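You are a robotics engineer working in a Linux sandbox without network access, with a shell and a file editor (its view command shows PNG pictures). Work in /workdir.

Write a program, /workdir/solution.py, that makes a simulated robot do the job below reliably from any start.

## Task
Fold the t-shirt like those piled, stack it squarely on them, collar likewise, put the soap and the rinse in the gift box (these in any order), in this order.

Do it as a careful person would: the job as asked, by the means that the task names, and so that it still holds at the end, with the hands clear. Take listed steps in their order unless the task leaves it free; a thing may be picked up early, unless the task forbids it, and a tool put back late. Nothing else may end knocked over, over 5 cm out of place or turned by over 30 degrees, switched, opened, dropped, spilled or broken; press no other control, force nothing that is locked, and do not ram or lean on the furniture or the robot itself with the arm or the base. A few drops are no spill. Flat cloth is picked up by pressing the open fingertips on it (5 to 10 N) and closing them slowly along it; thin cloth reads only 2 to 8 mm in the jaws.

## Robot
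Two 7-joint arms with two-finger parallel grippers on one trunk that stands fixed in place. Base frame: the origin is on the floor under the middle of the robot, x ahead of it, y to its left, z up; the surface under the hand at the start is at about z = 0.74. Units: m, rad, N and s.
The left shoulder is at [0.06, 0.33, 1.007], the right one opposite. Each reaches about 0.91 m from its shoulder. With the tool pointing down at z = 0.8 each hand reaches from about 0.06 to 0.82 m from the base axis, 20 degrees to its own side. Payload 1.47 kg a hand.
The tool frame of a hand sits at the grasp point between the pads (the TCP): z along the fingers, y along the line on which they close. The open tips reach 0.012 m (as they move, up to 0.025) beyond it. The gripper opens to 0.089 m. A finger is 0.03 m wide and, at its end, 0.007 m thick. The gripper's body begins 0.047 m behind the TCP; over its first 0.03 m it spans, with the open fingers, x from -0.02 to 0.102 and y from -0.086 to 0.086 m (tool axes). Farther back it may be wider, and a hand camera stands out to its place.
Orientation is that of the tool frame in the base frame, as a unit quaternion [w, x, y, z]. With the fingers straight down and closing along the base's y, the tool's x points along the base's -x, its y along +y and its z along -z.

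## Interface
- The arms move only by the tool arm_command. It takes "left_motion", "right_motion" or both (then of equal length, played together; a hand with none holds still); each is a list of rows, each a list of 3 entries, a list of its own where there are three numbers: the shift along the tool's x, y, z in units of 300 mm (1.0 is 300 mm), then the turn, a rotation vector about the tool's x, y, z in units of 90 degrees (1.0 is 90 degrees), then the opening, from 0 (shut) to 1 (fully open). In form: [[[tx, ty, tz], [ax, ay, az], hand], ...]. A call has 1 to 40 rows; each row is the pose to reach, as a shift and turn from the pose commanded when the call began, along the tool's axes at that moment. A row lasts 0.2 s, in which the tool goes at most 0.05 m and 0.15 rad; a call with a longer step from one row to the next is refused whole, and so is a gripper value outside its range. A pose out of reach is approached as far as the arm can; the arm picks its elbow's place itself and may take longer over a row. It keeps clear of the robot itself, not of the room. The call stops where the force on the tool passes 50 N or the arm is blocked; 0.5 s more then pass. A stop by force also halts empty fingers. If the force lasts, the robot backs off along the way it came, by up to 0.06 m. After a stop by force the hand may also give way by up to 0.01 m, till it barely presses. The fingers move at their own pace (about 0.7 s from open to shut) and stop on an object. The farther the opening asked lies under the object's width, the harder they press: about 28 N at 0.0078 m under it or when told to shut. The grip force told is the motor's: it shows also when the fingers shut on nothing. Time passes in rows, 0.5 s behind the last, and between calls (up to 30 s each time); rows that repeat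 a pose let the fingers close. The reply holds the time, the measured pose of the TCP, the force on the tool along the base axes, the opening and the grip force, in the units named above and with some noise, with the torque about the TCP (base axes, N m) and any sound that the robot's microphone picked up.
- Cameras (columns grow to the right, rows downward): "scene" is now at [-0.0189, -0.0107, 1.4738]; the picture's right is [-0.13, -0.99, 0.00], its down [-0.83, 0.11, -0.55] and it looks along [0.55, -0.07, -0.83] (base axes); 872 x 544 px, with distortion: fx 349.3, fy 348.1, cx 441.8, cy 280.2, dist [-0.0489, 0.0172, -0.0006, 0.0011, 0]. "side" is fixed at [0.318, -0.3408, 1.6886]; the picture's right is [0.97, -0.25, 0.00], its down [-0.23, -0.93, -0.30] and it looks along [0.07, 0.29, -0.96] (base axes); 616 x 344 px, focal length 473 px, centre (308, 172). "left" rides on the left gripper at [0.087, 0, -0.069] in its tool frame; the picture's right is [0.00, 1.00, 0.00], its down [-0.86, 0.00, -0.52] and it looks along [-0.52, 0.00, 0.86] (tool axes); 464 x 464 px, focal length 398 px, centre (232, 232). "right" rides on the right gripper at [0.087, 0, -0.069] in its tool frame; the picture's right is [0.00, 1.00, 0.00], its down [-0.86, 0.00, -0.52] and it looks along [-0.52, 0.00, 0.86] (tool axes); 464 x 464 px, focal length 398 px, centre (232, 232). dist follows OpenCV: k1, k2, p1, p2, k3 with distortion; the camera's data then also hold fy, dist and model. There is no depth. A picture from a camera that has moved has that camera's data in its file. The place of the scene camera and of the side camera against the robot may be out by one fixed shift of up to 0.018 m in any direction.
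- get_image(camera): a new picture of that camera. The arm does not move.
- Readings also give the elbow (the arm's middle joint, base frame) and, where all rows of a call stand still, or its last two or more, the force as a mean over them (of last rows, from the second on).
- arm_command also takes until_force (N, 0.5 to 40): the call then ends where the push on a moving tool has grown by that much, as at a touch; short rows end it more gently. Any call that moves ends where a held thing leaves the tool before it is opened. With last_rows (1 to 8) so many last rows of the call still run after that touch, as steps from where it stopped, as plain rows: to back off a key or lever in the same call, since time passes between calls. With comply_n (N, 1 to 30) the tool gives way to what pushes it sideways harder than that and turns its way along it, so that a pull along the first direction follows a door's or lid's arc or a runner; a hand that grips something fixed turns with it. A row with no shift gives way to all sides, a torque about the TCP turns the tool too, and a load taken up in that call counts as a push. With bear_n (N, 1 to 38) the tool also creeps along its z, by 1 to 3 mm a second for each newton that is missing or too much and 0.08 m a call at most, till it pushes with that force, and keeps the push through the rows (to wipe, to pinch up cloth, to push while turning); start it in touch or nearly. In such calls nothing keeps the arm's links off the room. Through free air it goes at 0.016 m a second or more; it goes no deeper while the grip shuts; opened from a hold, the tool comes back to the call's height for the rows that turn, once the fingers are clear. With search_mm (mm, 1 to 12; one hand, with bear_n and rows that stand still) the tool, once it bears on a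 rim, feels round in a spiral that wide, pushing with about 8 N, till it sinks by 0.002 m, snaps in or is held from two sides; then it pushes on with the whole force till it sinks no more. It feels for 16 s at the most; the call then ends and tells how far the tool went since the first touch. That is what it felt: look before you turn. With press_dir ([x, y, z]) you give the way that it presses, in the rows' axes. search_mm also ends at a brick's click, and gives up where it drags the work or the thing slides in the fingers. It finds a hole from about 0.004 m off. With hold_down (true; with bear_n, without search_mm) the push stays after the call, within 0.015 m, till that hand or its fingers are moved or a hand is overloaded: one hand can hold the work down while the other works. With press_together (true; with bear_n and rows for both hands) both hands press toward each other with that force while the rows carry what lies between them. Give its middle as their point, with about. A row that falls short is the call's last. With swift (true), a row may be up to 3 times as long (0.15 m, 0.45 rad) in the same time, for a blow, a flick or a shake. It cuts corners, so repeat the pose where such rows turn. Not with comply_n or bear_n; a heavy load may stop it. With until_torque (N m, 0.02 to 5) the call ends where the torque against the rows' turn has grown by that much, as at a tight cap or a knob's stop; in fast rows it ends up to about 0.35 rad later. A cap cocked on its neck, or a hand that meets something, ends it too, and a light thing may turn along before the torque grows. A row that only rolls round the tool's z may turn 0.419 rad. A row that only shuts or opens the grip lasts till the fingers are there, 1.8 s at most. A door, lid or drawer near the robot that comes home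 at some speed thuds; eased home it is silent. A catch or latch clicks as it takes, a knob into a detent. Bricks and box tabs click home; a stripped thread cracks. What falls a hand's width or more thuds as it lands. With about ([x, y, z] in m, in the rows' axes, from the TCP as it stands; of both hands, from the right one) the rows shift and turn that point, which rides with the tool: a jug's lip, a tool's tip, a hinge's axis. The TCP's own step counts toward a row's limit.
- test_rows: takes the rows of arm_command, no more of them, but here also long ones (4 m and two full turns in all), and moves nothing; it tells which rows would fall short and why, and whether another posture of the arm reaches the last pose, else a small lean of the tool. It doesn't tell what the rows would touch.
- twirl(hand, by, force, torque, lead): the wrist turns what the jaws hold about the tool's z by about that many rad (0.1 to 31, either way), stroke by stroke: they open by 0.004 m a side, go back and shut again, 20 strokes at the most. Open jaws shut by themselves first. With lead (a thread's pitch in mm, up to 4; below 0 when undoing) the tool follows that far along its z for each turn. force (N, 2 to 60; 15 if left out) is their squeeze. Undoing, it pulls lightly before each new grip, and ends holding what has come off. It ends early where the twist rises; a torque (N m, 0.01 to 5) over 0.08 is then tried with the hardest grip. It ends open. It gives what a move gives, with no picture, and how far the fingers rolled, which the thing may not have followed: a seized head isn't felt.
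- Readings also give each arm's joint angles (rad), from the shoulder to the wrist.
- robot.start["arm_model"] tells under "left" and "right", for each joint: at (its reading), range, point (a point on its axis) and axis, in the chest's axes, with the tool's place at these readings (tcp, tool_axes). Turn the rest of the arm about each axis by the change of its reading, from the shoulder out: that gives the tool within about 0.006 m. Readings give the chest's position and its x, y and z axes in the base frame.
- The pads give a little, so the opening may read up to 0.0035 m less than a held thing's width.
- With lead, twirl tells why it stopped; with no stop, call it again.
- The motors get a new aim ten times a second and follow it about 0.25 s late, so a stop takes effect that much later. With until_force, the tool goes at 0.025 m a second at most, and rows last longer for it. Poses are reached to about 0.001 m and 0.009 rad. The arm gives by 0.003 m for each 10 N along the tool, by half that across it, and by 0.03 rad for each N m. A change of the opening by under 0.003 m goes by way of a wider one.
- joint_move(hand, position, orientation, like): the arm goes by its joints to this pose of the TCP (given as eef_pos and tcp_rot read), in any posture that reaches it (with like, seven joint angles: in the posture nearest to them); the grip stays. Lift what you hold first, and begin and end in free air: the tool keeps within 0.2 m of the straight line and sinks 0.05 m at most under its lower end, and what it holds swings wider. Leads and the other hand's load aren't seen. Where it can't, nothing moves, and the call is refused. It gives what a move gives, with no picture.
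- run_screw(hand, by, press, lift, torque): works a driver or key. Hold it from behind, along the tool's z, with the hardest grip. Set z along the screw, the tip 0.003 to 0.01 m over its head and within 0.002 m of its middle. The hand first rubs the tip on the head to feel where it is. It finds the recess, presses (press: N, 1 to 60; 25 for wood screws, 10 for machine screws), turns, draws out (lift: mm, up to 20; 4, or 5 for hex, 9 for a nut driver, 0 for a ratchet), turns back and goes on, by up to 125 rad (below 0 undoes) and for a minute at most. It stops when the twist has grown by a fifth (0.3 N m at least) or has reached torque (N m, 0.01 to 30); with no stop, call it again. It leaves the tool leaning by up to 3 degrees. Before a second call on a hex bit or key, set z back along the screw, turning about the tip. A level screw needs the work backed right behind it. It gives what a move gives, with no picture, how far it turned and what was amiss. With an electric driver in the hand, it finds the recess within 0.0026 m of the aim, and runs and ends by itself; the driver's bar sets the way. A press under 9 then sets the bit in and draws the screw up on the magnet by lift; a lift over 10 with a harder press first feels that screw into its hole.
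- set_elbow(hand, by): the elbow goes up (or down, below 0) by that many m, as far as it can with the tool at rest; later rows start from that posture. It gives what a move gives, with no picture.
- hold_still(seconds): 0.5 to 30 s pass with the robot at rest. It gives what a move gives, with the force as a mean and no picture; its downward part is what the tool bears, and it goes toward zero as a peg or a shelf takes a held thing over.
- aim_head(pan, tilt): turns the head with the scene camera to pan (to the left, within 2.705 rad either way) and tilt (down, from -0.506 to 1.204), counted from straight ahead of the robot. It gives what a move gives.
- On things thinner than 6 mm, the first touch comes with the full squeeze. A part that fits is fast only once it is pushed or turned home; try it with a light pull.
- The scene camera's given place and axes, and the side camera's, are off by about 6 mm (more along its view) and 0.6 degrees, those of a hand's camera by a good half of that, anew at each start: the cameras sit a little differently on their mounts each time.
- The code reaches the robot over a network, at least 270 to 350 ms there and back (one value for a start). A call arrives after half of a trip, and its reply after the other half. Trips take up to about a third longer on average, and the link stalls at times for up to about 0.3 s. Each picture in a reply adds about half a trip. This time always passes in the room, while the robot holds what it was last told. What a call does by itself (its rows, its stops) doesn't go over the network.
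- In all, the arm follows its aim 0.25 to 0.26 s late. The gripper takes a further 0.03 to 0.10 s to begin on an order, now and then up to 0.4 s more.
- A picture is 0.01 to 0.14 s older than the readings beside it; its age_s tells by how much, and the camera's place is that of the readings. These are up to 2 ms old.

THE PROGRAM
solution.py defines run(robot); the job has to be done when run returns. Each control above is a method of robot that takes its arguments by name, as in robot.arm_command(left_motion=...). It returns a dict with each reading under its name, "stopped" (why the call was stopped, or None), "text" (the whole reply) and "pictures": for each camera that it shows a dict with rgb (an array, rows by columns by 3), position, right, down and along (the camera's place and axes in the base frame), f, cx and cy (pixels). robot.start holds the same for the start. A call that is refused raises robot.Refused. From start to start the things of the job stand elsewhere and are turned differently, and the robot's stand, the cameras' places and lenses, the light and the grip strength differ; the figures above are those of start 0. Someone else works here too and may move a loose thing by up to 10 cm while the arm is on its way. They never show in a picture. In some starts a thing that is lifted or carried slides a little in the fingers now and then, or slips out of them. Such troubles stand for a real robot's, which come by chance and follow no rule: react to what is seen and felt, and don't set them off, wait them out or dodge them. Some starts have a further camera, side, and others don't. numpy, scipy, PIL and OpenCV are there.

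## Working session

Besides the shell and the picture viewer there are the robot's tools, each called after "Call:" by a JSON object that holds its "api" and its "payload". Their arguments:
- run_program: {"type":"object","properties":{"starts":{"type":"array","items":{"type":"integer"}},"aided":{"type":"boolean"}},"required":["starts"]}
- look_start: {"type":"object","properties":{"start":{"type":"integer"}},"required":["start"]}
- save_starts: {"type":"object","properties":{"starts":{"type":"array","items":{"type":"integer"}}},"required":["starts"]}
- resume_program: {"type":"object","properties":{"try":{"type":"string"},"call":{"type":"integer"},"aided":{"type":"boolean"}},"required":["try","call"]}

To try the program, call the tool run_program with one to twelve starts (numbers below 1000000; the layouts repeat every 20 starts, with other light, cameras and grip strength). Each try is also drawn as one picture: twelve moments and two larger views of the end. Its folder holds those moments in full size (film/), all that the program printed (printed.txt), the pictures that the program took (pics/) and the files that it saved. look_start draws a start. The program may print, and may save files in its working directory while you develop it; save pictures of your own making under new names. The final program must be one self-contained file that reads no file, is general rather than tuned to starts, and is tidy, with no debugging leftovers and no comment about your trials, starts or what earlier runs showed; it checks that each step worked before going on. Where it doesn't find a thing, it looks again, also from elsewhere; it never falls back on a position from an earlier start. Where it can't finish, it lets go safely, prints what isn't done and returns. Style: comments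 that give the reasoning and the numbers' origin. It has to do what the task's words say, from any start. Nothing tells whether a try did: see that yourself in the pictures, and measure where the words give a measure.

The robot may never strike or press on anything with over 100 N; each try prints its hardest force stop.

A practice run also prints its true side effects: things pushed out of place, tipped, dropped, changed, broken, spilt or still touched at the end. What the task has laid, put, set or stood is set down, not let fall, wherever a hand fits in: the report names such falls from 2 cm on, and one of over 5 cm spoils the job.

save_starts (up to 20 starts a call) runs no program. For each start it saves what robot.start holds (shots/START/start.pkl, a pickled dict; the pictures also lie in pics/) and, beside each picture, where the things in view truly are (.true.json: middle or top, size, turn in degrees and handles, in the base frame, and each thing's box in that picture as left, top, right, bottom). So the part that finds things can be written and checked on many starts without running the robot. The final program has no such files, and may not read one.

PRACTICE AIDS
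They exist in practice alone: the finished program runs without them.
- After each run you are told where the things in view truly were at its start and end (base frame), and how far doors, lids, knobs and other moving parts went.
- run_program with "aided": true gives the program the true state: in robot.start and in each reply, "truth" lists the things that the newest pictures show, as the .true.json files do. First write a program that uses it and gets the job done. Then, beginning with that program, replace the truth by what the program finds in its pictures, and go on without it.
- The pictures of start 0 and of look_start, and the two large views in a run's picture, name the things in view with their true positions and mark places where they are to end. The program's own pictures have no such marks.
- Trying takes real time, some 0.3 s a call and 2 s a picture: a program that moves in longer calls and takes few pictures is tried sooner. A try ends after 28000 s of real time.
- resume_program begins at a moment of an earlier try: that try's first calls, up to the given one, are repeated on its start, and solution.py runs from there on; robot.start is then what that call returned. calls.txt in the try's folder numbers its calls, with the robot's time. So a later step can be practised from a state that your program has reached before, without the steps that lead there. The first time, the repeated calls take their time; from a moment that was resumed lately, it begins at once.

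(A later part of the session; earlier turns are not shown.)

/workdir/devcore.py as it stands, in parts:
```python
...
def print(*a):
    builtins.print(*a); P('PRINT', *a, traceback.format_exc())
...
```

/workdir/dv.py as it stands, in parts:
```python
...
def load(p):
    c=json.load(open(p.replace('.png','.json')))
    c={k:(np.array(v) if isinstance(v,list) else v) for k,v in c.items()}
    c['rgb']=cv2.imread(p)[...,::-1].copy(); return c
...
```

```bash
cd /workdir && cat src/e_bench.py src/h_run.py src/dev.py src/exp.py mk.sh
```

```text
# ---------------------------------------------------------------- getting about and looking

# Out to the sides, the arms leave the head a free view. Far ahead, they are well stretched, so that the elbows stay
# over the table: with a hand close to its shoulder, the elbow may swing out into whatever stands beside the robot.
PARKED = {'left': [0.66, 0.42, 1.0], 'right': [0.66, -0.42, 1.0]}
# The hand camera's place in the tool frame and the angle between its view and the fingers, from the description.
CAMERA_IN_TOOL, CAMERA_SLANT = np.array([0.087, 0, -0.069]), 0.54
# Camera heights: from the first the spread shirt fits in the picture, from the second a pixel is under 1 mm.
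HIGH, LOW = 0.58, 0.32
# High pictures over these places together cover all of the table that the arms reach.
LOOKOUTS = np.array([(0.5, -0.33), (0.55, 0), (0.5, 0.33), (0.65, -0.45), (0.4, -0.15), (0.65, 0.4)])
FINDERS = {'gift box': find_box, 'rinse': find_rinse, 'soap': find_soap}


class Bench:
    """The robot at its table, with what it has seen there."""

    def __init__(self, robot):
        self.robot, self.arms = robot, Arms(robot)
        self.gains, self.things = {}, {}
        self.near_edge = self.right_edge = self.beside_box = self.board = None
        self.lane = self.box_home = None

    def blocks(self, *without):
        return [block for name, block in self.things.items() if name not in without]

    def lane_beside(self, box):
        """From and to which y the table is free between the box and the pile, whose board stands out a little."""
        return box.corners()[:, 1].max(), self.things['pile'].corners(0.015)[:, 1].min()

    def box_astray(self):
        """Whether the gift box was last seen out of its place: by the 0.05 m allowed, less the pictures' error."""
        return self.box_home is not None and norm(self.things['gift box'].centre - self.box_home.centre) > 0.035

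    # ---- getting about

    def routes(self, way):
        """Routes to the goals, the plainest first: up, across and down. One hand may fly higher, go first or turn apart."""
        hands = list(way)
        orders = [[hands]] + [[[a], [b]] for a, b in itertools.permutations(hands, 2)]
        for lift, turning, order, upper in itertools.product((0, 0.08, 0.16), ('with', 'before', 'after'), orders, hands):
            level = {hand: TABLE + HOVER + lift * (hand == upper) for hand in hands}

            def aloft(hand, point):
                # Rising toward the shoulder keeps a far hand within reach.
                return point + max(level[hand] - point[2], 0) * xyz(0.25 * unit(SHOULDER[hand][:2] - point[:2]), 1)

            ups = {h: dict(p=aloft(h, self.arms.tip(h))) for h in hands if self.arms.tip(h)[2] < TABLE + HOVER - 0.01}
            downs = {h: dict(p=way[h]['p']) for h in hands if way[h]['p'][2] < level[h]}
            flight = {h: {**way[h], 'p': aloft(h, np.array(way[h]['p'], float))} for h in hands}
            turns = {h: dict(yaw=flight[h].pop('yaw')) for h in hands if turning != 'with'}
            groups = [hands] if lift == 0 else [[upper], [h for h in hands if h != upper]]
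            legs = ([(ups, group) for group in groups] + [(turns, hands)] * (turning == 'before')
                    + [(flight, group) for group in order] + [(turns, hands)] * (turning == 'after')
                    + [(downs, group) for group in groups[::-1]])
            yield [{'step': 0.075 if goals is flight else 0.035, **{h: goals[h] for h in group if h in goals}}
                   for goals, group in legs if goals.keys() & set(group)]

    def travel(self, way):
        """A brisk move through free air by the first safe route, or else the safest; a call a leg, to cut no corner."""
        best = (math.inf, None)
        for route in self.routes(way):
            best = cheapest([best, (self.arms.hazard(route), route)])
            if best[0] == 0:
                break
        return all(self.arms.move(leg, swift=True) for leg in best[1])

    def away(self, hands=HANDS):
        return [hand for hand in hands if norm(self.arms.tip(hand) - PARKED[hand]) > 0.02]

    def park(self, hands=HANDS):
        """Takes the hands to their sides, and unwinds an arm whose elbow has drifted from where the plans take it to be."""
        for _ in range(4):
            if self.away(hands):
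                self.travel({h: dict(p=PARKED[h], yaw=math.pi, lean=(0, 0), gap=FULL_GAP) for h in self.away(hands)})
        if self.away(hands):
            raise Trouble('the arms cannot get clear')
        for hand in hands:
            if self.arms.upper_arm_roll(hand) > 0.5:
                self.arms.unwind(hand)

    def approach(self, way):
        """Travels to the way's goals; by way of the parking places if the arms could meet or an elbow is far out."""
        if len(set(self.away()) | set(way)) == 2 or any(self.arms.upper_arm_roll(hand) > 1 for hand in way):
            self.park()
        return self.travel(way)

    # ---- looking

    def picture(self, camera):
        """A new picture, with the white balance of the last one in which this camera saw the mat."""
        cam = dict(self.robot.get_image(camera=camera)['pictures'][camera])
        for key in ('position', 'right', 'down', 'along'):
            cam[key] = np.array(cam[key], float)
        gain = white_balance(cam['rgb'])
        if gain is not None:
            self.gains[camera] = gain
        cam['gain'] = self.gains.get(camera, np.ones(3))
        return cam

    @staticmethod
    def hand_for(xy):
        return 'left' if xy[1] > 0.1 else 'right'

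    def look_down(self, xy, height=HIGH, hand=None, z=TABLE):
        """A picture from straight over a place, where a wrong height shifts nothing, or from as near as the hand reaches."""
        hand = hand or self.hand_for(xy)
        toward = unit(SHOULDER[hand][:2] - xy)
        for back in np.arange(0, 0.5, 0.02):
            lean = np.array([CAMERA_SLANT, 0]) - toward * math.atan2(back, height)
            tip = xyz(xy + back * toward, z + height) + attitude(math.pi, lean) @ ([0, 0, TIP] - CAMERA_IN_TOOL)
            if arm_shape(hand, tip, math.pi, lean[None], FULL_GAP)[1][0] < MAX_STRETCH:
                break
        self.approach({hand: dict(p=tip, yaw=math.pi, lean=lean, gap=FULL_GAP)})
        return self.picture(hand)

    def overview(self, z):
        """The whole table from the head, with all dyed cloth marked."""
        self.park()
        view = View(self.picture('scene'), (0.55, 0), 0.7, z, 0.004)
        if not view.dyed().any():
            raise Trouble('no t-shirt is to be seen')
        view.set_cloth(view.dyed())
        return view

    def locate(self, name):
        """Finds a thing from close above; if it is not where it was last seen, from high over the table first."""
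        finder, thing = FINDERS[name], self.things.get(name)
        for lookout in [None] + ([thing.centre] if thing else []) + list(LOOKOUTS):
            if lookout is not None:
                thing = finder(self.look_down(lookout), lookout, 0.33)
            for _ in range(3):
                if thing is None:
                    break
                aim = thing.centre
                thing = finder(self.look_down(aim, LOW), aim, 0.16)
                if thing and norm(thing.centre - aim) < 0.02:
                    self.things[name] = thing
                    return thing
        raise Trouble(f'the {name} is not to be seen')

    @staticmethod
    def stock_pose(cam, centre, z):
        view = View(cam, centre, 0.26, z)
        if not view.dyed().any():
            return Pose(centre, 0, FRONT, math.inf)
        view.set_cloth(view.dyed())
        return STOCK.find(view, (FRONT,))

    def locate_pile(self):
        """The top shirt's place and collar. Its height is where the lines of sight from two places 0.14 m apart meet."""
        z, aims = TABLE + 0.06, [self.things['pile'].centre] if 'pile' in self.things else []
        for aim in aims + [None] + list(LOOKOUTS[::-1]):
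            if aim is None:
                aim = STOCK.find(self.overview(z), (FRONT,)).at(STOCK.anchor)
            cams = [self.look_down(aim + [0, side], 0.5, 'left' if aim[1] > -0.1 else 'right') for side in (0.07, -0.07)]
            poses = [self.stock_pose(cam, aim, z) for cam in cams]
            if max(pose.misfit for pose in poses) < 0.2:
                seen = np.array([xyz(pose.at(STOCK.anchor), z) for pose in poses])
                heights = np.arange(TABLE, TABLE + 0.16, 0.001)
                points = np.array([[slide(cam, point, h) for cam, point in zip(cams, seen)] for h in heights])
                centre = points[np.argmin(norm(points[:, 0] - points[:, 1]))].mean(0)
                # The Block is 0.005 m larger all round, for the shirts underneath and the bulge of the top one.
                angle = heading(poses[0].ev + poses[1].ev) + STOCK_SKEW
                self.things['pile'] = Block(centre, angle, FOLDED + 0.01, centre[2] + 0.005)
                return self.things['pile']
        raise Trouble('the pile is not to be seen')

    def locate_near_edge(self):
        """The mat lies along the table's near edge, 0.02 m from it."""
        for aim in np.array([(0.45, 0), (0.4, -0.15), (0.4, 0.15)]):
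            view = View(self.look_down(aim, hand='left'), aim)
            mat = opened(greenish(view.rgb), 2)
            if view.area(mat) > 0.02:
                return view.grid[mat, 0].min() - 0.02
        raise Trouble("the table's edge is not to be seen")

    def survey(self):
        self.robot.aim_head(pan=0, tilt=0.95)
        self.arms.move(each(HANDS, z=1.05, yaw=math.pi))
        self.locate_pile()
        self.near_edge = self.locate_near_edge()
        gifts_and_box = [self.locate(name) for name in FINDERS]
        self.box_home = self.things['gift box']
        # Beyond the box, on the side away from the shirt, is where things can be put out of the way.
        aim = self.box_home.centre + [0.1, -0.14]
        view = self.beside_box = View(self.look_down(aim), aim)
        self.right_edge = right_edge(view)
        self.board, rag = board_and_rag(view, (view.grid > (self.near_edge, self.right_edge)).all(-1), gifts_and_box)
        if rag:
            self.things['rag'] = rag
# ---------------------------------------------------------------- the job

def run(robot):
    bench = Bench(robot)
    shirt, soap, rinse = Shirt(bench), Gift(bench, 'soap'), Gift(bench, 'rinse')

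    def make_room():
        box, berth = bench.things['gift box'], box_berth(bench)
        bench.lane = bench.lane_beside(berth)
        for gift in (rinse, soap):
            gift.put_aside(shirt.work_zone(), *([] if berth is box else [berth]))
        if berth is not box:
            # The shirt is laid out in whatever lane this leaves.
            move_box(bench, berth.centre)
            bench.lane = bench.lane_beside(bench.things['gift box'])

    def pack():
        # The soap goes in first: the gripper's body would meet a bottle that stands in the box.
        fill_box(bench, [soap, rinse])

    steps = [('look over the table', bench.survey), ('make room for the t-shirt', make_room),
             ('fold the t-shirt and stack it on the pile', shirt.fold_and_stack),
             ('put the soap and the rinse in the gift box', pack)]
    try:
        while steps:
            steps[0][1]()
            steps.pop(0)
    except Exception as trouble:
        print(f'Stopped: {trouble}.')
    try:
        bench.arms.let_go_safely()
        bench.park()
    except (Trouble, robot.Refused) as trouble:
        print(f'The hands are not parked: {trouble}.')
    undone = [name for name, _ in steps] + ['put the gift box back in its place'] * int(bench.box_astray())
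    if undone:
        print('Not done: ' + '; '.join(undone) + '.')
# ======== development wrappers (not part of the final program)
import os, sys, time, pickle, traceback, builtins
N = int(os.getcwd().split('start')[-1].split('_')[0]) if 'start' in os.getcwd() else 0
T0 = time.time(); NV = [0]; X = {}; LAST = {}
Block.__repr__ = lambda s: f'Block({np.round(s.centre,4).tolist()},{math.degrees(s.angle):.1f},{np.round(s.size,3).tolist()},{s.top:.3f})'
Pose.__repr__ = lambda s: f'Pose({np.round(s.origin,4).tolist()},{math.degrees(s.angle):.1f},{s.face},misfit {s.misfit:.3f})'
def P(*a):
    with open('log.txt', 'a') as f, np.printoptions(precision=3, suppress=True): builtins.print(*a, file=f)
def print(*a):
    builtins.print(*a); P('PRINT', *a, traceback.format_exc())
def after(owner, name):
    def deco(g):
        f = owner[name] if isinstance(owner, dict) else getattr(owner, name)
        def w(*a, **k):
            r = f(*a, **k); g(r, *a, **k); return r
        owner.__setitem__(name, w) if isinstance(owner, dict) else setattr(owner, name, w)
    return deco
def show(v):
    im = np.clip(v.rgb, 0, 255).astype(np.uint8).copy()
    cv2.imwrite(f'view{NV[0]:02d}.png', im[..., ::-1]); pickle.dump((v.cam, v.centre, v.z), open(f'view{NV[0]:02d}.pkl', 'wb')); P('view', NV[0], np.round(v.centre, 3)); NV[0] += 1
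    if time.time() - T0 > X.get('limit', 1e9): X['limit'] = 1e9; raise Trouble('dev time limit')
def report(view, pose, tag):
    P(tag, pose, '\n   u:', {v: np.round(extent(view, pose, 0, v) * 1000).tolist() for v in (-0.24, -0.18, -0.12, -0.06, 0, 0.06, 0.11)},
      '\n   v:', {u: np.round(extent(view, pose, 1, u) * 1000).tolist() for u in (-0.14, -0.07, 0, 0.07, 0.14)})
@after(Arms, 'move')
def _(r, s, *ways, **k):
    f = sys._getframe(2)
    while f.f_code.co_name in ('<genexpr>', 'haul', 'move', 'w'): f = f.f_back
    tag = {'let_go': 'release', 'give_up_hold': 'give up', 'pinch': 'pinch' if 'bear_n' in k else 'touch'}.get(f.f_code.co_name, f.f_code.co_name)
    L = s.reply
    def one(h):
        st = s.state[h]; e = arm_shape(h, st[:3], st[3], st[None, 4:6], 0.04)[0][0, -2]
        return f"{h[0]}:{np.round(st[:3],3).tolist()} y={st[3]:.2f} l={np.round(st[4:6],2).tolist()} g={s.gap(h):.4f} F={s.force(h).tolist()} e={norm(e-L[h+'_elbow']):.2f} E={L[h+'_elbow'][1]:.2f},{L[h+'_joint angles'][0]:.1f},{L[h+'_joint angles'][1]:.1f},{L[h+'_joint angles'][2]:.1f}"
    P(f"c={passage(LAST['rows'])[0]:.2f}[{time.time()-T0:5.0f}s t={L['t']:.1f}] {tag} {'STOP' if L['stopped'] else '' if r else 'SHORT'}", one('left'), one('right'))
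    for l in L['text'].split('\n'):
        if l and not any(l.startswith(k) for k in ('t:', 'left_', 'right_', 'chest', 'head pan', 'left joints', 'right joints', 'stops so far')): P('   >', l[:200])
@after(Arms, 'rows')
def _(r, *a, **k): LAST['rows'] = r
@after(Bench, 'locate')
def _(r, b, name): P('located', name, r)
@after(Bench, 'locate_pile')
def _(r, b): P('pile', r)
@after(Bench, 'survey')
def _(r, b): LAST['bench'] = b; P('survey', b.near_edge, b.things); P('board', b.right_edge, b.board)
@after(globals(), 'box_berth')
def _(r, b): P('berth', b.lane_beside(r), r)
@after(Gift, 'box_stays')
def _(r, *a): P('box stays', r)
@after(Gift, 'pick')
def _(r, g): P('picked', g.name, r)
@after(Shirt, 'look')
def _(r, *a): show(r)
@after(Shirt, 'ready')
def _(r, s, view, body, lays):
    P('fit', body, view.area(view.cloth), 'ready', r, lays, [np.round(s.sleeve_grip(view, body, side, 0) or 0, 3) for side in (-1, 1)] if body.misfit < 0.2 else '')
@after(Shirt, 'spread')
def _(r, s): report(*r, 'flat')
@after(Shirt, 'hang_and_lay')
def _(r, s, grips, *a): P('hem [' if len(a) == 4 else 'tips', np.array(grips).round(3).tolist(), r)
@after(Shirt, 'hang_from')
def _(r, s, grip, closing): P('hang', grip, r)
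@after(Shirt, 'sleeve_grip')
def _(r, s, view, pose, side, beyond):
    if r and sys._getframe(2).f_code.co_name == 'fold_side': P('rims', np.round(r, 3), round(beyond, 3))
@after(Shirt, 'fold_side')
def _(r, s, view, pose, side, crease):
    if r is not view: report(r, pose, 'side')
@after(Shirt, 'fold_half')
def _(r, s, view, pose): report(r, pose, 'half')
@after(STOCK, 'find')
def _(r, view, *a): LAST['face'] = r, view
_packet = Shirt.packet
@after(Shirt, 'packet')
def _(r, s, view, leeway):
    p = _packet(s, view, 1e9); P('packet', p, LAST['face'][0], 'stray', p.distance(view.outline).max()); P('face', s.print_offset, 'accepted', r is not None)
@after(Shirt, 'packet_on_pile')
def _(r, s, packet, leeway):
    face, view = LAST['face']; show(view); pile = s.bench.things['pile']; laid = Block(face.at(s.print_offset[0]), face.angle + s.print_offset[1], packet.size, pile.top)
    P('stacked', face, laid, 'off', (laid.centre - pile.centre) @ pile.axes.T, math.degrees(wrap(laid.angle - pile.angle)), 'stray', np.minimum(pile.distance(view.outline), laid.distance(view.outline)).max(), r is not None)
def restore(robot, src, upto='flat'):
    b = Bench(robot); B = lambda c, a, s, t: Block(c, math.radians(a), s, t)
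    for l in open(f'/workdir/runs/{src}_start{N}/log.txt'):
        if l.startswith(upto): break
        if l.startswith('survey'): b.near_edge = float(l.split()[1]); b.things = eval(l[l.index('{'):], dict(Block=B))
        if l.startswith('board'): b.right_edge = float(l.split()[1]); b.board = eval(l[l.index('Block'):], dict(Block=B))
        if l.startswith('located'): b.things[l[8:l.index(' Block')]] = eval(l[l.index('Block'):], dict(Block=B))
    b.lane = b.lane_beside(b.things['gift box'])
    s = Shirt(b); s.spot = s.best_lie().at((0, -0.05))
    return b, s
work = run
def run(robot):
    X.update(limit=3600)
    work(robot)
cd /workdir; python - <<E
import glob
open("core.py","w").write("\n\n".join(open(f).read() for f in sorted(glob.glob("src/[a-h]_*.py"))))
E
cat core.py src/dev.py > devcore.py; cat devcore.py src/exp.py > solution.py; python -m py_compile solution.py
```

```bash
cd /workdir && cat src/f_gifts.py; ls runs/029_start510; tail -20 runs/029_start510/printed.txt | cut -c1-250
```

```text
# ---------------------------------------------------------------- the soap, the rinse and their box

# The flat shirt is 0.324 m wide at the body and 0.42 to 0.5 m over the sleeves, as these curl or not. Below the first
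# width there is no room to grip the sleeves; the second is enough.
NARROW_LANE, WIDE_LANE = 0.42, 0.465
# A push well above the force reading's noise of about 1 N, and too light to harm anything.
TOUCH = 2.5


class Gift:
    """The soap or the rinse, handled by one hand."""

    def __init__(self, bench, name):
        self.bench, self.arms, self.name = bench, bench.arms, name
        # For the present hold: the size across and along the closing line, and the tips' height over its underside.
        self.hand = self.size = self.foot = None
        self.attempts = 0

    def held(self):
        return self.size[1] - 0.008 < self.arms.gap(self.hand) < self.size[1] + 0.006

    def move(self, **goal):
        return self.arms.move({self.hand: goal}, step=0.03)

    def feel_down(self, near, lowest):
        """Lowers the hand until it touches, and tells the height reached. From near on it creeps, since stops come late."""
        self.arms.move({self.hand: dict(z=near), 'step': 0.005}, {self.hand: dict(z=lowest), 'step': 0.0015}, until_force=TOUCH)
        return self.arms.tip(self.hand)[2]

    def withdraw(self, gap):
        self.move(gap=gap)
        self.move(z=TABLE + 0.14)

    def best_hold(self, thing, height):
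        """The way to the thing, the opening, and the thing's size across and along the closing line.

        The narrow side and a wide opening are best; it takes less where a neighbour leaves the fingers no room."""
        others, holds = self.bench.blocks(self.name), [(thing.angle + math.pi / 2, thing.size, 0)]
        if self.name == 'soap':
            holds.append((thing.angle, thing.size[::-1], 0.6))
        elif thing.size[0] == thing.size[1]:
            holds = [(closing, thing.size, 0) for closing in np.arange(8) * math.pi / 8]
        options = []
        for (closing, size, extra), (slack, risk) in itertools.product(holds, ((0.022, 0), (0.013, 0.3))):
            gap = size[1] + slack
            cost, ways, _ = plan([[Stop(xyz(thing.centre, height), closing, pinch=True, gap=gap)]], others, (self.hand,))
            # A finger is 0.03 m wide and 0.007 m thick.
            fingers = Block(thing.centre, closing, (gap + 0.014, 0.03), height).corners()
            rim = np.vstack([np.linspace(*fingers[:2], 3), np.linspace(*fingers[2:], 3)])
            room = min(block.distance(rim).min() for block in others)
            options.append((cost + extra + risk + 100 * max(0.012 - room, 0), ways[0], gap, size))
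        return cheapest(options)[1:]

    def pick(self):
        """Grips the thing where it was last located, and tells whether it is in the hand."""
        thing = self.bench.things[self.name]
        self.hand, tall = self.bench.hand_for(thing.centre), thing.top > TABLE + 0.06
        # What stands is gripped at its middle; that keeps its top under the gripper's body.
        self.foot = 0.028 if tall else 0.004
        way, gap, self.size = self.best_hold(thing, TABLE + self.foot)
        self.bench.approach(amended(way, z=TABLE + 0.13, gap=gap))
        # Someone may have moved it while the hand was on its way.
        again = FINDERS[self.name](self.bench.picture(self.hand), thing.centre, 0.08)
        if again is None or norm(again.centre - thing.centre) > 0.014:
            return False
        self.move(z=thing.top + 0.008)
        # What lies is gripped just above its support, be it the table or the board; the tips reach farther as they shut.
        low = self.feel_down(TABLE + self.foot, TABLE + self.foot) if tall else self.feel_down(TABLE + 0.012, TABLE - 0.008)
        if low < thing.top - 0.012:
            self.move(z=low + (0 if tall else TIP - tip_reach(gap) + self.foot))
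            self.move(gap=0)
            if self.held():
                return True
        self.withdraw(gap)
        return False

    def carry(self, xy, closing):
        """Takes the thing over xy without tilting it, as low as what is on the way allows, so that a slip does no harm."""
        start, others = self.arms.state[self.hand].copy(), self.bench.blocks(self.name)
        path = np.linspace(start[:2], xy, 20)
        z = max([TABLE + 0.02] + [block.top for block in others if block.distance(path).min() < 0.055]) + 0.018 + self.foot
        goal = xyz(xy, TABLE + 0.01 + self.foot)

        def lean(yaw):
            return norm(start[4:6]) * along(heading(start[4:6]) + yaw - start[3])

        def cost(yaw):
            return twist(self.hand, goal, yaw) + strain(self.hand, goal, yaw, lean(yaw)[None], self.size[1], others)[1][0]

        yaws = np.linspace(start[3], min(closing + math.pi * np.arange(-3.5, 5), key=cost), 6)
        arrived = self.arms.move(*[{self.hand: dict(p=xyz(place, z), yaw=yaw, lean=lean(yaw))}
                                   for place, yaw in zip(np.linspace(start[:2], xy, 6), yaws)], step=0.03)
        self.bench.things[self.name].centre = self.arms.tip(self.hand)[:2]
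        return arrived and self.held()

    def set_down(self, ground, fussy=False):
        """Lowers the thing until it bears, and lets go; if fussy, not where it bears on a rim or on the other gift."""
        rest, start = ground + self.foot, self.arms.tip(self.hand)[2]
        if self.held() and self.feel_down(rest + 0.008, rest - 0.025) > rest + 0.016 and fussy and self.held():
            self.move(z=start)
            return False
        self.withdraw(self.size[1] + 0.01)
        return True

    def free_place(self, *zones):
        """A spot of bare table near the gift box that is out of the zones, within easy reach and roomy for the hand."""
        view, things = self.bench.beside_box, self.bench.things
        bare = closed(opened(bare_table(view), 2), 5) & (view.grid[..., 1] > self.bench.right_edge)
        room = cv2.distanceTransform(np.pad(bare, 1).astype(np.uint8), cv2.DIST_L2, 5)[1:-1:4, 1:-1:4].ravel() * view.res
        spots = view.grid[::4, ::4].reshape(-1, 2)
        reach = norm(spots - SHOULDER[self.bench.hand_for(view.centre)][:2])
        # Next to the other gift the whole gripper, 0.086 m to a side, must fit; next to the rest the open fingers.
        other = things['rinse' if self.name == 'soap' else 'soap']
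        flaws = ([5 * (0.05 - room), np.abs(reach - 0.47) - 0.18, (0.11 - other.distance(spots)) / 2]
                 + [0.065 - block.distance(spots) for block in self.bench.blocks(self.name) + list(zones)])
        return spots[np.argmin(norm(spots - things['gift box'].centre) + 15 * np.maximum(flaws, 0).sum(0))]

    def put_down_at(self, spot):
        if self.held():
            self.carry(spot, self.arms.state[self.hand][3] + math.pi / 2)
        self.set_down(TABLE)

    def put_aside(self, *zones):
        """Takes the thing half a bottle's length clear of the zones that shirt and box sweep, unless no spot is better."""
        for _ in range(8):
            spot = self.free_place(*zones)
            here, there = np.min([zone.distance([self.bench.things[self.name].centre, spot]) for zone in zones], 0)
            if here > min(0.045, there - 0.02):
                return
            if self.pick():
                self.put_down_at(spot)
            self.bench.locate(self.name)
        raise Trouble(f'the {self.name} would not get out of the way')

    def place_in(self, box):
        """The place and closing line in the box that leave most room round the thing and the opening fingers."""
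        length, width = self.size
        rim = np.array([(a * length / 2, b * width / 2) for a in (-1, 0, 1) for b in (-1, 1)]
                       + [(a * 0.015, b * (width / 2 + 0.014)) for a in (-1, 0, 1) for b in (-1, 1)])
        inside = [block for block in self.bench.blocks(self.name, 'gift box') if box.distance(block.centre) < 0]
        offsets = np.array(list(itertools.product(np.arange(-0.05, 0.051, 0.002), repeat=2)))
        options = []
        for turn in (math.pi / 2, 0):
            ev = along(box.angle + turn)
            points = (box.centre + offsets @ box.axes)[:, None] + rim @ np.array([ev, left_of(ev)])
            room = np.min([-box.distance(points) - BOX_WALL] + [block.distance(points) for block in inside], 0).min(1)
            # The first thing goes toward a corner, to leave the other half free. It takes the side away from the mat,
            # since a box that overhangs its board would tip and slide under a load at the other end.
            merit = room if inside else np.minimum(room, 0.009) - offsets @ np.copysign([0.1, 0.03], box.axes[:, 1])
            options.append((-merit.max(), offsets[merit.argmax()], box.angle + turn + math.pi / 2))
        _, offset, closing = cheapest(options)
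        return box.centre + offset @ box.axes, closing

    def box_stays(self, box):
        """Whether the brown that the hand's camera sees past the fingers still lies within the box's outline."""
        view = View(self.bench.picture(self.hand), box.centre, 0.2, RIM)
        brown = opened(cardboard(view), 3)
        return brown.sum() > 200 and view.covered_by(box, 0.008)[brown].mean() > 0.93

    def packed(self):
        """Whether the thing was last seen within the box's walls, allowing 0.008 m for the camera's error."""
        return self.bench.things['gift box'].distance(self.bench.things[self.name].corners(-0.008)).max() < -BOX_WALL

    def pack(self):
        """Tries once to put the thing in the gift box; if the box has moved or is in the way, it goes beside it."""
        box, spot = self.bench.things['gift box'], self.free_place()
        self.attempts += 1
        if self.pick() and not (self.carry(*self.place_in(box)) and self.box_stays(box) and self.set_down(BOX_FLOOR, True)):
            self.put_down_at(spot)


def box_berth(bench):
    """Where the gift box is to stand during the folding: in its place, or as near to it as leaves the shirt a lane."""
    box = bench.things['gift box']
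    if np.ptp(bench.lane_beside(box)) > NARROW_LANE:
        return box
    options = [(math.inf, box)]
    for shift in itertools.product(np.arange(-0.2, 0.21, 0.01), np.arange(-0.25, -0.02, 0.01)):
        moved = Block(box.centre + shift, box.angle, box.size, box.top)
        room = [min(moved.distance(block.corners()).min(), block.distance(moved.corners()).min())
                for block in bench.blocks(*FINDERS)]
        if min(room) > 0.02 and (moved.corners() - 0.02 > (bench.near_edge, bench.right_edge)).all():
            options.append((norm(shift) + 5 * max(WIDE_LANE - np.ptp(bench.lane_beside(moved)), 0), moved))
    return cheapest(options)[1]


def carry_box(bench, box, goal):
    """Carries the empty gift box by the middle of one wall, and sets it down by touch."""
    arms, others, options = bench.arms, bench.blocks('gift box'), []
    for axis, side in itertools.product((0, 1), (-1, 1)):
        wall = box.centre + side * box.axes[axis] * (box.size[axis] - BOX_WALL) / 2
        track = [Stop(xyz(xy, TABLE + 0.022), heading(box.axes[axis]), pinch=True, gap=0.03)
                 for xy in (wall, wall + goal - box.centre)]
        cost, ways, hands = plan([track], others)
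        room = min(block.distance(stop.point) for block in others for stop in track)
        # A long wall is nearer to the box's middle, so the box sags less.
        options.append((cost + 100 * max(0.04 - room, 0) + (axis == 0), ways[0], hands[0]))
    _, way, hand = cheapest(options)
    path = np.linspace(box.centre, goal, 8)
    lift = max([0.02] + [block.top - TABLE + 0.015 for block in others if block.distance(path).min() < box.size[0] / 2 + 0.01])
    bench.approach(amended(way, z=TABLE + 0.13, gap=0.03))
    arms.move({hand: dict(z=RIM + 0.012)})
    if arms.move(way, step=0.005, until_force=4) and arms.move({hand: dict(gap=0)}):
        arms.move({hand: dict(by=[0, 0, lift])}, {hand: dict(by=xyz(goal - box.centre, 0))}, step=0.02)
        arms.move({hand: dict(z=TABLE + 0.035)}, {hand: dict(z=TABLE + 0.008), 'step': 0.002}, step=0.005, until_force=TOUCH)
    arms.move({hand: dict(gap=0.02)})
    arms.move({hand: dict(z=TABLE + 0.14)})


def move_box(bench, goal):
    """Moves the gift box until a new picture shows it at the goal, or four tries are spent."""
    box = bench.locate('gift box')
    for _ in range(4):
        if norm(goal - box.centre) < 0.015:
            return
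        carry_box(bench, box, goal)
        box = bench.locate('gift box')


def fill_box(bench, gifts):
    """Packs the gifts in turn until new pictures show them all in the box; one that failed twice lets the other go first."""
    for attempts_left in range(14, -1, -1):
        for name in FINDERS:
            bench.locate(name)
        missing = [gift for gift in gifts if not gift.packed()]
        if not missing:
            return
        # The box goes back while it is empty, whether it made way for the shirt or a slipping gift has shoved it.
        if bench.box_astray() and missing == gifts and attempts_left > 7:
            for gift in gifts:
                gift.put_aside(bench.box_home)
            move_box(bench, bench.box_home.centre)
        elif attempts_left:
            min(missing, key=lambda gift: gift.attempts // 2).pack()
    raise Trouble(' and '.join('the ' + gift.name for gift in missing) + ' would not go into the gift box')
calls.txt
film
film.png
pics
printed.txt
solution.py
left_finger_gap: 0.0214
left_finger_force: 1.8
left_joint angles: [0.188, 0.318, 0.642, 2.452, -0.34, 0.29, 2.651]
left_elbow: [0.1813, 0.2705, 1.2722]
right_eef_pos: [0.313, -0.1483, 0.7693]
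right_tcp_rot: [-0.022, -0.695, 0.716, -0.057]
right_contact_force: [-0.7, -1.3, 10.2]
right_mean force: [-0.39, -0.41, 5.56]
right_moment: [0.02, -0.19, -0.03]
right_finger_gap: 0.0158
right_finger_force: 1.0
right_joint angles: [-0.311, -0.087, 1.004, 2.786, -0.101, 0.442, 2.382]
right_elbow: [0.079, -0.2927, 1.2986]
left joints allow a turn about the tool's z of: [6.283, -1.396]
right joints allow a turn about the tool's z of: [1.571, -5.411]
chest position: [-0.0006, 0.0001, 1.0071]
chest axes: [[1.0, 0.0001, 0.0006], [-0.0001, 1.0, -0.0001], [-0.0006, 0.0001, 1.0]]
head pan, tilt: [0.0, 0.948]
stops so far: 1, the hardest at 50 N
stopped in row 6 (right hand): the force on the tool passed its limit at 50 N (the readings are from after the stop); the commanded pose is now the measured one
```

```bash
cd /workdir && cat creases.py; python creases.py 'runs/026_*' '/tmp/f/028_*' | cut -c1-220 | tail -50
```

```text
import glob,re,sys,numpy as np
rows=[]
for f in sum((sorted(glob.glob(p+'/log.txt')) for p in sys.argv[1:]),[]):
    L=open(f).read().split('\n'); seq=[]
    for i,l in enumerate(L):
        if re.match(r'(flat|side|half) Pose',l):
            m=re.match(r'(\w+) Pose\(\[([-0-9.]+), ([-0-9.]+)\],([-0-9.]+)',l)
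            seq.append((m[1],np.array([float(m[2]),float(m[3])]),float(m[4]),eval(L[i+1].strip()[3:]),i))
        if l.startswith('packet'): break
    if len(seq)<4 or seq[0][0]!='flat': continue
    fl,s1,s2=seq[:3]
    n1=sum('fold_over' in l or ' fold ' in l for l in L[fl[4]:s1[4]]); n2=sum('fold_over' in l or ' fold ' in l for l in L[s1[4]:s2[4]])
    vs=(-0.18,-0.12,-0.06)
    w0=np.mean([np.ptp(fl[3][v]) for v in vs]); w1=np.mean([np.ptp(s1[3][v]) for v in vs]); w2=np.mean([np.ptp(s2[3][v]) for v in vs])
    open1=np.mean([s1[3][v][1] for v in vs])
    first=w1-w0/2; want=np.clip(189-first,79.5,99.5)
    tilt=np.degrees(np.polyfit([-180,-120,-60,0,60,110],[np.mean(s2[3][v]) for v in (-0.18,-0.12,-0.06,0,0.06,0.11)],1)[0])
    rows.append((first-94.5,w2-first-want,w2,tilt,len(seq)))
    print(f.split('/')[-2][-3:],n1,n2,f'e1 {first-94.5:5.0f} e2 {w2-first-want:5.0f} w {w2:4.0f} top {np.mean([np.ptp(s2[3][v]) for v in (0,0.06,0.11)]):4.0f} tilt {tilt:4.1f} n{len(seq)}',end=' |\n' if len(rows)%3==0 else ' | ')
r=np.array(rows); print(); print(r.mean(0).round(1),r.std(0).round(1),np.corrcoef(r[:,0],r[:,1])[0,1])
481 1 2 e1    -7 e2    -7 w  180 top  187 tilt -5.1 n4 | 482 2 2 e1     1 e2     7 w  196 top  183 tilt -1.7 n4 | 484 2 1 e1    -3 e2   -14 w  175 top  179 tilt  1.2 n4 |
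487 2 1 e1     5 e2   -13 w  176 top  168 tilt -1.2 n4 | 489 2 1 e1    17 e2   -10 w  181 top  168 tilt -2.1 n4 | 491 1 2 e1   -19 e2     0 w  175 top  167 tilt -7.1 n4 |
493 1 1 e1   -17 e2   -16 w  161 top  165 tilt -1.3 n4 | 494 2 1 e1     2 e2   -17 w  172 top  180 tilt -0.0 n4 | 495 1 1 e1   -13 e2   -10 w  171 top  170 tilt -3.5 n4 |
496 2 2 e1   -11 e2    10 w  193 top  182 tilt -2.9 n4 | 497 2 1 e1   -10 e2   -17 w  167 top  172 tilt -1.7 n4 | 498 1 1 e1   -10 e2    -9 w  175 top  177 tilt -1.3 n4 |
500 1 1 e1   -28 e2   -10 w  156 top  162 tilt -2.5 n4 | 501 1 1 e1   -14 e2    -4 w  176 top  183 tilt -3.9 n4 | 502 2 1 e1     7 e2   -11 w  178 top  177 tilt  0.7 n4 |
503 1 1 e1   -18 e2    -4 w  172 top  181 tilt -4.8 n4 | 504 2 1 e1    -6 e2   -18 w  170 top  176 tilt -1.4 n4 | 505 1 2 e1   -11 e2   -30 w  153 top  159 tilt -1.3 n4 |
506 1 1 e1   -20 e2   -13 w  161 top  168 tilt -3.3 n4 | 507 2 1 e1     3 e2   -14 w  175 top  182 tilt -0.7 n4 | 508 1 1 e1   -10 e2   -23 w  161 top  171 tilt -2.8 n4 |
509 2 1 e1    -5 e2   -12 w  177 top  169 tilt  3.1 n4 | 510 1 1 e1   -21 e2   -12 w  161 top  170 tilt -1.6 n4 | 511 1 1 e1   -18 e2   -11 w  165 top  165 tilt -8.7 n5 |

[ -8.6 -10.8 172.   -2.2   4. ] [10.2  8.4 10.2  2.5  0.2] -0.05366609937858536
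```

```bash
cd /workdir && cat packs.py sum.sh; python packs.py '026_*' | cut -c1-220 | tail -30; cat src/c_vision.py | sed -n 95,271p
```

```text
import sys
from dv import *
ims=[]
for d in sorted(glob.glob(f'runs/{sys.argv[1]}')):
    L=open(d+'/log.txt').read().split('\n'); v=None; pk=None; st=None
    for l in L:
        if l.startswith('view'): v=int(l.split()[1])
        if l.startswith('packet'): pk=v
        if l.startswith('stacked'): st=v
    if st is None: continue
    for k in (pk,st):
        im=cv2.imread(f'{d}/view{k:02d}.png')[85:-85,85:-85,::-1]
        ims.append(lab(cv2.resize(im,(250,250),interpolation=cv2.INTER_CUBIC),f'{d[-3:]}:{k}'))
save('a',grid(ims,6))
cd /workdir; cat runs/$1_*/printed.txt | head; for d in runs/$1_*; do echo -n "${d: -3} leant=$(grep -c leant $d/log.txt) E=$(grep -oE 'l:\[[^r]*E=[-0-9.]+' $d/log.txt | sed 's/.*E=//' | sort -g | tail -1) c=$(grep -oE '^c=[-0-9.]+' $d/log.txt | sed 's/c=//' | sort -g | head -1) "; grep -hE "^(packet|stacked)" $d/log.txt | sed -E 's/Pose\([^)]*misfit/m/; s/stacked (m [0-9.]+)\) Block\([^)]*\)/| \1/; s/packet Block\(\[[^]]*\],/P /; s/([0-9]\.[0-9]{3})[0-9]+/\1/g' | tr '\n' ' '; echo; done
        self.red, self.green = self.rgb[..., 0] / blue, self.rgb[..., 1] / blue
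        self.cloth = self.outline = self.look = None

    def px(self, xy):
        return (self.n + (self.centre - np.asarray(xy)[..., :2]) / self.res)[..., ::-1]

    def xy(self, px):
        return self.centre - (np.asarray(px)[..., ::-1] - self.n) * self.res

    def sample(self, image, xy):
        px = self.px(xy).astype(np.float32)
        return cv2.remap(image.astype(np.float32), px[..., 0], px[..., 1], cv2.INTER_LINEAR)

    def area(self, mask):
        return mask.sum() * self.res ** 2

    def covered_by(self, block, margin=0.0):
        """What the block hides from this camera."""
        corners = [xyz(c, z) for c in block.corners(margin) for z in (TABLE, block.top)]
        hull = cv2.convexHull(np.round(self.px(slide(self.cam, corners, self.z))).astype(np.int32))
        return cv2.fillConvexPoly(np.zeros(self.seen.shape, np.uint8), hull, 1) > 0

    def dyed(self):
        """Tie-dyed cloth: blue or purple, and the white within 0.016 m of these, half a white band's width."""
        dye = opened(self.seen & ~self.glare & (self.green < 0.95) & (self.red < 1.15) & (self.red + self.green < 1.8), 1)
        white = ((self.red > 0.3) & (self.red < 1.12) & (self.green < 1.1)
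                 & (self.rgb[..., 2] > 150 + 35 * (self.red > 1.0)))
        return filled(closed(dye | (white & grown(dye, 0.016 / self.res)), 1))

    def set_cloth(self, mask):
        """Makes this part of the map the one that Patches are matched with."""
        self.cloth = mask
        self.outline = self.xy(max(outlines(mask), key=len)[:, 0].astype(float))
        look = features(mask, np.clip(self.red, 0.25, 1.0), np.clip(self.green, 0.48, 1.02))
        self.look = cv2.GaussianBlur(look, (0, 0), 0.003 / self.res)


# ---------------------------------------------------------------- finding shirts

# The shirt's measures when flat, from the eye of its spiral: u across, v toward the collar.
HALF_WIDTH, HEM_V, COLLAR_V = 0.162, -0.274, 0.170
SIDE = [(0, 0.158), (0.035, 0.160), (0.05, COLLAR_V), (0.06, 0.160), (0.16, 0.122), (0.25, 0.068),
        (0.208, -0.012), (HALF_WIDTH, 0.0), (HALF_WIDTH, HEM_V)]
OUTLINE = np.array(SIDE + [(-u, v) for u, v in SIDE[::-1]])
# The spiral's pitch, and red and green over blue across one of its turns. The dye goes through both layers, so
# the spiral winds one way on the back and the other way on the front.
PITCH = 0.109
DYE = np.array([[.39, .53], [.34, .53], [.33, .54], [.32, .55], [.31, .58], [.31, .63], [.30, .67], [.30, .70],
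                [.31, .75], [.32, .80], [.41, .86], [.69, .95], [.91, 1.01], [.94, .89], [.81, .63], [.58, .53]])
BACK, FRONT = 1, -1


class Pose:
    """How a shirt lies: the eye of its spiral, the heading of its collar and the face that is up."""

    def __init__(self, origin, angle, face, misfit=0.0):
        self.origin, self.angle, self.face, self.misfit = np.array(origin, float), angle, face, misfit
        self.ev = along(angle)
        self.eu = -face * left_of(self.ev)

    def at(self, uv):
        return self.origin + np.asarray(uv, float) @ np.array([self.eu, self.ev])

    def uv(self, xy):
        return (np.asarray(xy)[..., :2] - self.origin) @ np.array([self.eu, self.ev]).T


class Patch:
    """A part of the shirt as it looks when flat, and how much each spot of it counts in a match.

    The misfit is a mean squared difference: about 0.03 on smooth cloth, 0.15 on creased cloth, over 0.4 on a heap."""
    RES = 0.004

    def __init__(self, anchor, reach, weight, outline=OUTLINE):
        self.anchor, self.n = np.array(anchor, float), int(reach / self.RES)
        k = np.arange(-self.n, self.n + 1) * self.RES
        u, v = np.meshgrid(anchor[0] + k, anchor[1] - k)
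        # The outline is drawn four times as fine, for soft edges.
        fine = np.zeros((4 * len(k),) * 2, np.uint8)
        corners = ((outline - self.anchor) * [1, -1] / self.RES + self.n) * 4 + 1.5
        cv2.fillPoly(fine, [np.round(corners).astype(np.int32)], 255)
        inside = cv2.resize(fine, u.shape, interpolation=cv2.INTER_AREA) / 255
        phase = (np.hypot(u, v) / PITCH - np.arctan2(v, u) / (2 * math.pi)) * len(DYE)
        colours = [np.interp(phase, np.arange(len(DYE)), c, period=len(DYE)) for c in DYE.T]
        self.look = cv2.GaussianBlur(features(inside, *colours), (0, 0), 0.7)
        self.uv = np.dstack([u, v])
        weights = weight(u, v) * grown(inside > 0.5, 5) * (norm(self.uv - self.anchor) < reach)
        self.weights = (weights / weights.sum()).astype(np.float32)

    def placed(self, anchor_xy, angle, face):
        return Pose(Pose(anchor_xy, angle, face).at(-self.anchor), angle, face)

    def misfit(self, view, pose):
        return float((((view.sample(view.look, pose.at(self.uv)) - self.look) ** 2).sum(2) * self.weights).sum())

    def refine(self, view, pose):
        """The pose near this one that fits best."""
        def moved(x):
            return self.placed(pose.at(self.anchor) + 0.01 * x[:2], pose.angle + 0.1 * x[2], pose.face)
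        fit = minimize(lambda x: self.misfit(view, moved(x)), np.zeros(3), method='Nelder-Mead',
                       options=dict(initial_simplex=np.vstack([np.zeros(3), 0.5 * np.eye(3)]), xatol=0.03, fatol=1e-4))
        found = moved(fit.x)
        found.misfit = fit.fun
        return found

    def find(self, view, faces=(BACK, FRONT), toward=None):
        """The pose that fits best, out of all places, faces and turns (or those within 30 degrees of toward)."""
        thin, n = round(self.RES / view.res), self.n
        small = cv2.copyMakeBorder(view.look[::thin, ::thin], n, n, n, n, cv2.BORDER_CONSTANT)
        image = np.dstack([small, (small ** 2).sum(2)])
        # Correlating with this gives the weighted squared difference, up to a constant.
        template = np.dstack([-2 * self.look * self.weights[..., None], self.weights])
        found = []
        for face in faces:
            matches = []
            for degrees in range(0, 360, 10) if toward is None else math.degrees(toward) + np.arange(-30, 31, 10):
                turned = cv2.warpAffine(template[:, ::face], cv2.getRotationMatrix2D((n, n), degrees, 1), template.shape[:2])
                low, _, at, _ = cv2.minMaxLoc(cv2.matchTemplate(image, turned, cv2.TM_CCORR))
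                matches.append((low, at, degrees))
            _, at, degrees = cheapest(matches)
            found.append(self.refine(view, self.placed(view.xy(np.array(at) * thin), math.radians(degrees), face)))
        return min(found, key=lambda pose: pose.misfit)


# The body without sleeves and hem, which curl; the part toward the hem; what stays in sight when the -u side is in.
BODY = Patch((0, -0.02), 0.26, lambda u, v: 1.0 * ((np.abs(u) < HALF_WIDTH - 0.01) | (v < -0.03)) * (v > -0.175))
SKIRT = Patch((0, -0.21), 0.21, lambda u, v: np.clip((-0.10 - v) / 0.08, 0, 1))
OPEN_HALF = Patch((0.05, -0.07), 0.28,
                  lambda u, v: 1.0 * (v > -0.175) * np.where(v < -0.04, u > -0.015, (u > 0.075) & (u < 0.15)))

# Measures of the piled shirts, which show their front: length and width, the v of their fold and of their middle,
# and the angle between their print and their edges.
FOLDED, CREASE_V, MIDDLE_V, STOCK_SKEW = np.array([0.222, 0.189]), -0.052, 0.057, 0.035
STOCK = Patch((0, MIDDLE_V), 0.17, lambda u, v: 1.0 * (v < 0.125),
              np.array([(0.092, CREASE_V), (0.092, 0.15), (-0.092, 0.15), (-0.092, CREASE_V)]))


def sharp_tips(view):
    """Corners of the cloth, sharpest first: (point, way inward, share of cloth round it; 0.5 on a straight rim)."""
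    px = view.px(view.outline).round().astype(int)
    disks = [disk(r / view.res) for r in (0.010, 0.024)]
    share = np.mean([cv2.filter2D(view.cloth.astype(np.float32), -1, d / d.sum())[px[:, 1], px[:, 0]] for d in disks], 0)
    cloth, tips = view.grid[view.cloth], []
    for i in np.argsort(share):
        point = view.outline[i]
        if share[i] > 0.46 and len(tips) >= 4:
            break
        if all(norm(point - tip[0]) > 0.03 for tip in tips):
            tips.append((point, unit(cloth[norm(cloth - point) < 0.025].mean(0) - point), float(share[i])))
    return tips


def hem_end(uv, side):
    """Which point of an outline is the hem's end on this side: the farthest down and out, sleeves apart."""
    return np.argmax(np.where(uv[:, 1] < -0.12, side * uv[:, 0] - 1.3 * uv[:, 1], -np.inf))


def hem_corners(view, pose):
    """For the hem's ends at -u and +u: (corner, way along the hem, way up the body)."""
    uv, corners = pose.uv(view.outline), []
    for side in (-1, 1):
        i = hem_end(uv, side)
        rel = uv - uv[i]
        hem = (norm(rel) < 0.07) & (norm(rel) > 0.012) & (-side * rel[:, 0] > np.abs(rel[:, 1]))
        inward = -side * pose.eu
        if hem.any():
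            inward = unit(inward + unit(view.outline[hem].mean(0) - view.outline[i]))
        corners.append((view.outline[i], inward, left_of(inward) * np.sign(left_of(inward) @ pose.ev)))
    return corners


def extent(view, pose, axis, at, width=0.01):
    """Lowest and highest u (axis 0) or v (axis 1) of the cloth in a band at the other coordinate."""
    uv = pose.uv(view.grid[view.cloth])
    off = np.abs(uv[:, 1 - axis] - at)
    band = uv[off < off.min() + width, axis]
    return np.array([band.min(), band.max()])
```

```bash
cd /workdir && ls shots | head -30 | tr '\n' ' '; python - <<'E'
import json,glob
f=glob.glob('shots/1/pics/*scene*.true.json') or glob.glob('shots/1/**/*.true.json',recursive=True)
print(f)
print(json.dumps(json.load(open(f[0])))[:2500])
E
bash sum.sh 026 | cut -c1-220; cat /tmp/f/028_start501/log.txt | grep -nE "^(pile|packet|stacked|face)" | cut -c1-260
```

```text
0 1 10 11 12 13 14 15 16 17 18 19 2 3 4 5 6 7 8 9 ['shots/1/pics/000_scene.true.json']
{"time_s": 0.0, "things": [{"name": "tie-dyed t-shirt", "centre": [0.511, 0.084, 0.772], "corners": [[0.41, 0.135, 0.744], [0.559, -0.033, 0.748], [0.61, 0.04, 0.742], [0.44, 0.184, 0.744]], "top_z": 0.851, "own_corners": [[0.432, 0.08, 0.741], [0.504, 0.088, 0.741], [0.56, -0.014, 0.741], [0.456, 0.161, 0.741]], "lies_open": 0.2, "neck": [0.595, 0.062, 0.745], "box": [282, 231, 390, 333]}, {"name": "soap", "centre": [0.6, -0.248, 0.761], "size": [0.04, 0.062, 0.024], "yaw": -6.0, "tilt": 0, "foot_top_z": [0.749, 0.773], "box": [471, 205, 504, 227]}, {"name": "gift box", "top": [0.428, -0.24, 0.753], "size": [0.119, 0.144], "yaw": -91.0}, {"name": "rinse", "centre": [0.615, -0.181, 0.785], "size": [0.036, 0.036, 0.073], "yaw": 94.0, "tilt": 0, "foot_top_z": [0.749, 0.822], "box": [446, 191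, 464, 225]}, {"name": "gift box", "centre": [0.428, -0.24, 0.766], "size": [0.125, 0.15, 0.035], "yaw": -91.0, "tilt": 0, "foot_top_z": [0.749, 0.784], "box": [468, 240, 555, 325]}, {"name": "gift board", "centre": [0.498, -0.242, 0.744], "size": [0.15, 0.33, 0.009], "yaw": -91.0, "tilt": 0, "foot_top_z": [0.74, 0.749], "box": [445, 195, 561, 338]}, {"name": "folded stock shirt", "centre": [0.484, 0.439, 0.801], "size": [0.189, 0.229, 0.021], "yaw": -64.0, "tilt": 0, "foot_top_z": [0.79, 0.811], "box": [59, 256, 194, 386]}, {"name": "folded stock shirt", "centre": [0.485, 0.433, 0.78], "size": [0.189, 0.229, 0.021], "yaw": -63.0, "tilt": 0, "foot_top_z": [0.77, 0.791], "box": [103, 262, 204, 390]}, {"name": "folded stock shirt", "centre": [0.492, 0.438, 0.759], "size": [0.189, 0.229, 0.021], "yaw": -66.0, "tilt": 0, "foot_top_z": [0.747, 0.771], "box": [99, 270, 203, 394]}, {"name": "bandana", "centre": [0.636, -0.41, 0.765], "corners": [[0.542, -0.357, 0.747], [0.57, -0.453, 0.772], [0.758, -0.416, 0.741], [0.716, -0.363, 0.741]], "top_z": 0.816, "own_corners": [[0.615, -0.43, 0.741], [0.542, -0.357, 0.747], [0.622, -0.459, 0.765], [0.758, -0.416, 0.741]], "lies_open": 0.17, "box": [520, 161, 585, 232]}, {"name": "market board", "centre": [0.488, 0.44, 0.744], "size": [0.235, 0.29, 0.009], "yaw": -64.0, "tilt": 0, "foot_top_z": [0.74, 0.749], "box": [58, 247, 234, 430]}]}
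481 leant=0 E=0.40 c=0.02 P 1.7,[0.222, 0.2],0.758) m 0.083) stray 0.006 | m 0.102 off [-0.009 -0.001] -6.335 stray 0.006 True 
482 leant=0 E=0.39 c=-0.00 P -2.9,[0.221, 0.191],0.758) m 0.075) stray 0.018 | m 0.106 off [ 0.007 -0.002] 0.404 stray 0.013 True 
484 leant=0 E=0.41 c=0.02 P -2.8,[0.217, 0.183],0.758) m 0.063) stray 0.007 | m 0.061 off [0.001 0.001] -0.312 stray 0.007 True 
487 leant=0 E=0.44 c=-0.01 P -0.9,[0.23, 0.181],0.758) m 0.108) stray 0.005 | m 0.083 off [ 0.008 -0.006] -3.744 stray 0.006 True 
489 leant=0 E=0.44 c=0.02 P 354.0,[0.232, 0.178],0.758) m 0.148) stray 0.015 | m 0.121 off [0.007 0.001] -1.061 stray 0.005 True 
491 leant=0 E=0.40 c=0.02 P 0.2,[0.232, 0.18],0.758) m 0.091) stray 0.004 | m 0.039 off [0.007 0.   ] -0.414 stray 0.002 True 
493 leant=0 E=0.41 c=0.03 P 1.2,[0.229, 0.173],0.758) m 0.124) stray 0.003 | m 0.117 off [ 0.011 -0.001] 1.171 stray 0.002 True 
494 leant=0 E=0.44 c=0.02 P 350.4,[0.229, 0.18],0.758) m 0.115) stray 0.007 | m 0.071 off [ 0.006 -0.   ] -0.707 stray 0.002 True 
495 leant=0 E=0.39 c=0.02 P 0.5,[0.214, 0.179],0.758) m 0.083) stray 0.016 | m 0.113 off [ 0.012 -0.003] -0.084 stray 0.018 True 
496 leant=0 E=0.38 c=-0.00 P -3.1,[0.214, 0.195],0.758) m 0.085) stray 0.015 | m 0.149 off [ 0.017 -0.002] -0.821 stray 0.014 True 
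497 leant=0 E=0.41 c=0.02 P 1.3,[0.208, 0.184],0.758) m 0.055) stray 0.005 | m 0.078 off [ 0.006 -0.002] -2.099 stray 0.013 True 
498 leant=0 E=0.43 c=0.01 P 356.2,[0.23, 0.176],0.758) m 0.077) stray 0.011 | m 0.054 off [0.009 0.   ] 1.756 stray 0.008 True 
5:pile Block([0.4825, 0.4375],28.2,[0.232, 0.199],0.810)
116:packet Block([0.6562, 0.0353],2.0,[0.231, 0.183],0.758) Pose([0.5953, 0.0359],3.2,-1,misfit 0.064) stray 0.0040959912718279146
117:face (array([-0.004,  0.061]), np.float64(-0.020860074326604472)) accepted True
120:pile Block([0.4823, 0.4374],28.1,[0.232, 0.199],0.810)
133:stacked Pose([0.4171, 0.4138],21.2,-1,misfit 0.049) Block([0.4751, 0.432],20.0,[0.231, 0.183],0.810) off [-0.009 -0.001] -8.081635779609709 stray 0.0035190113260040456 True
```

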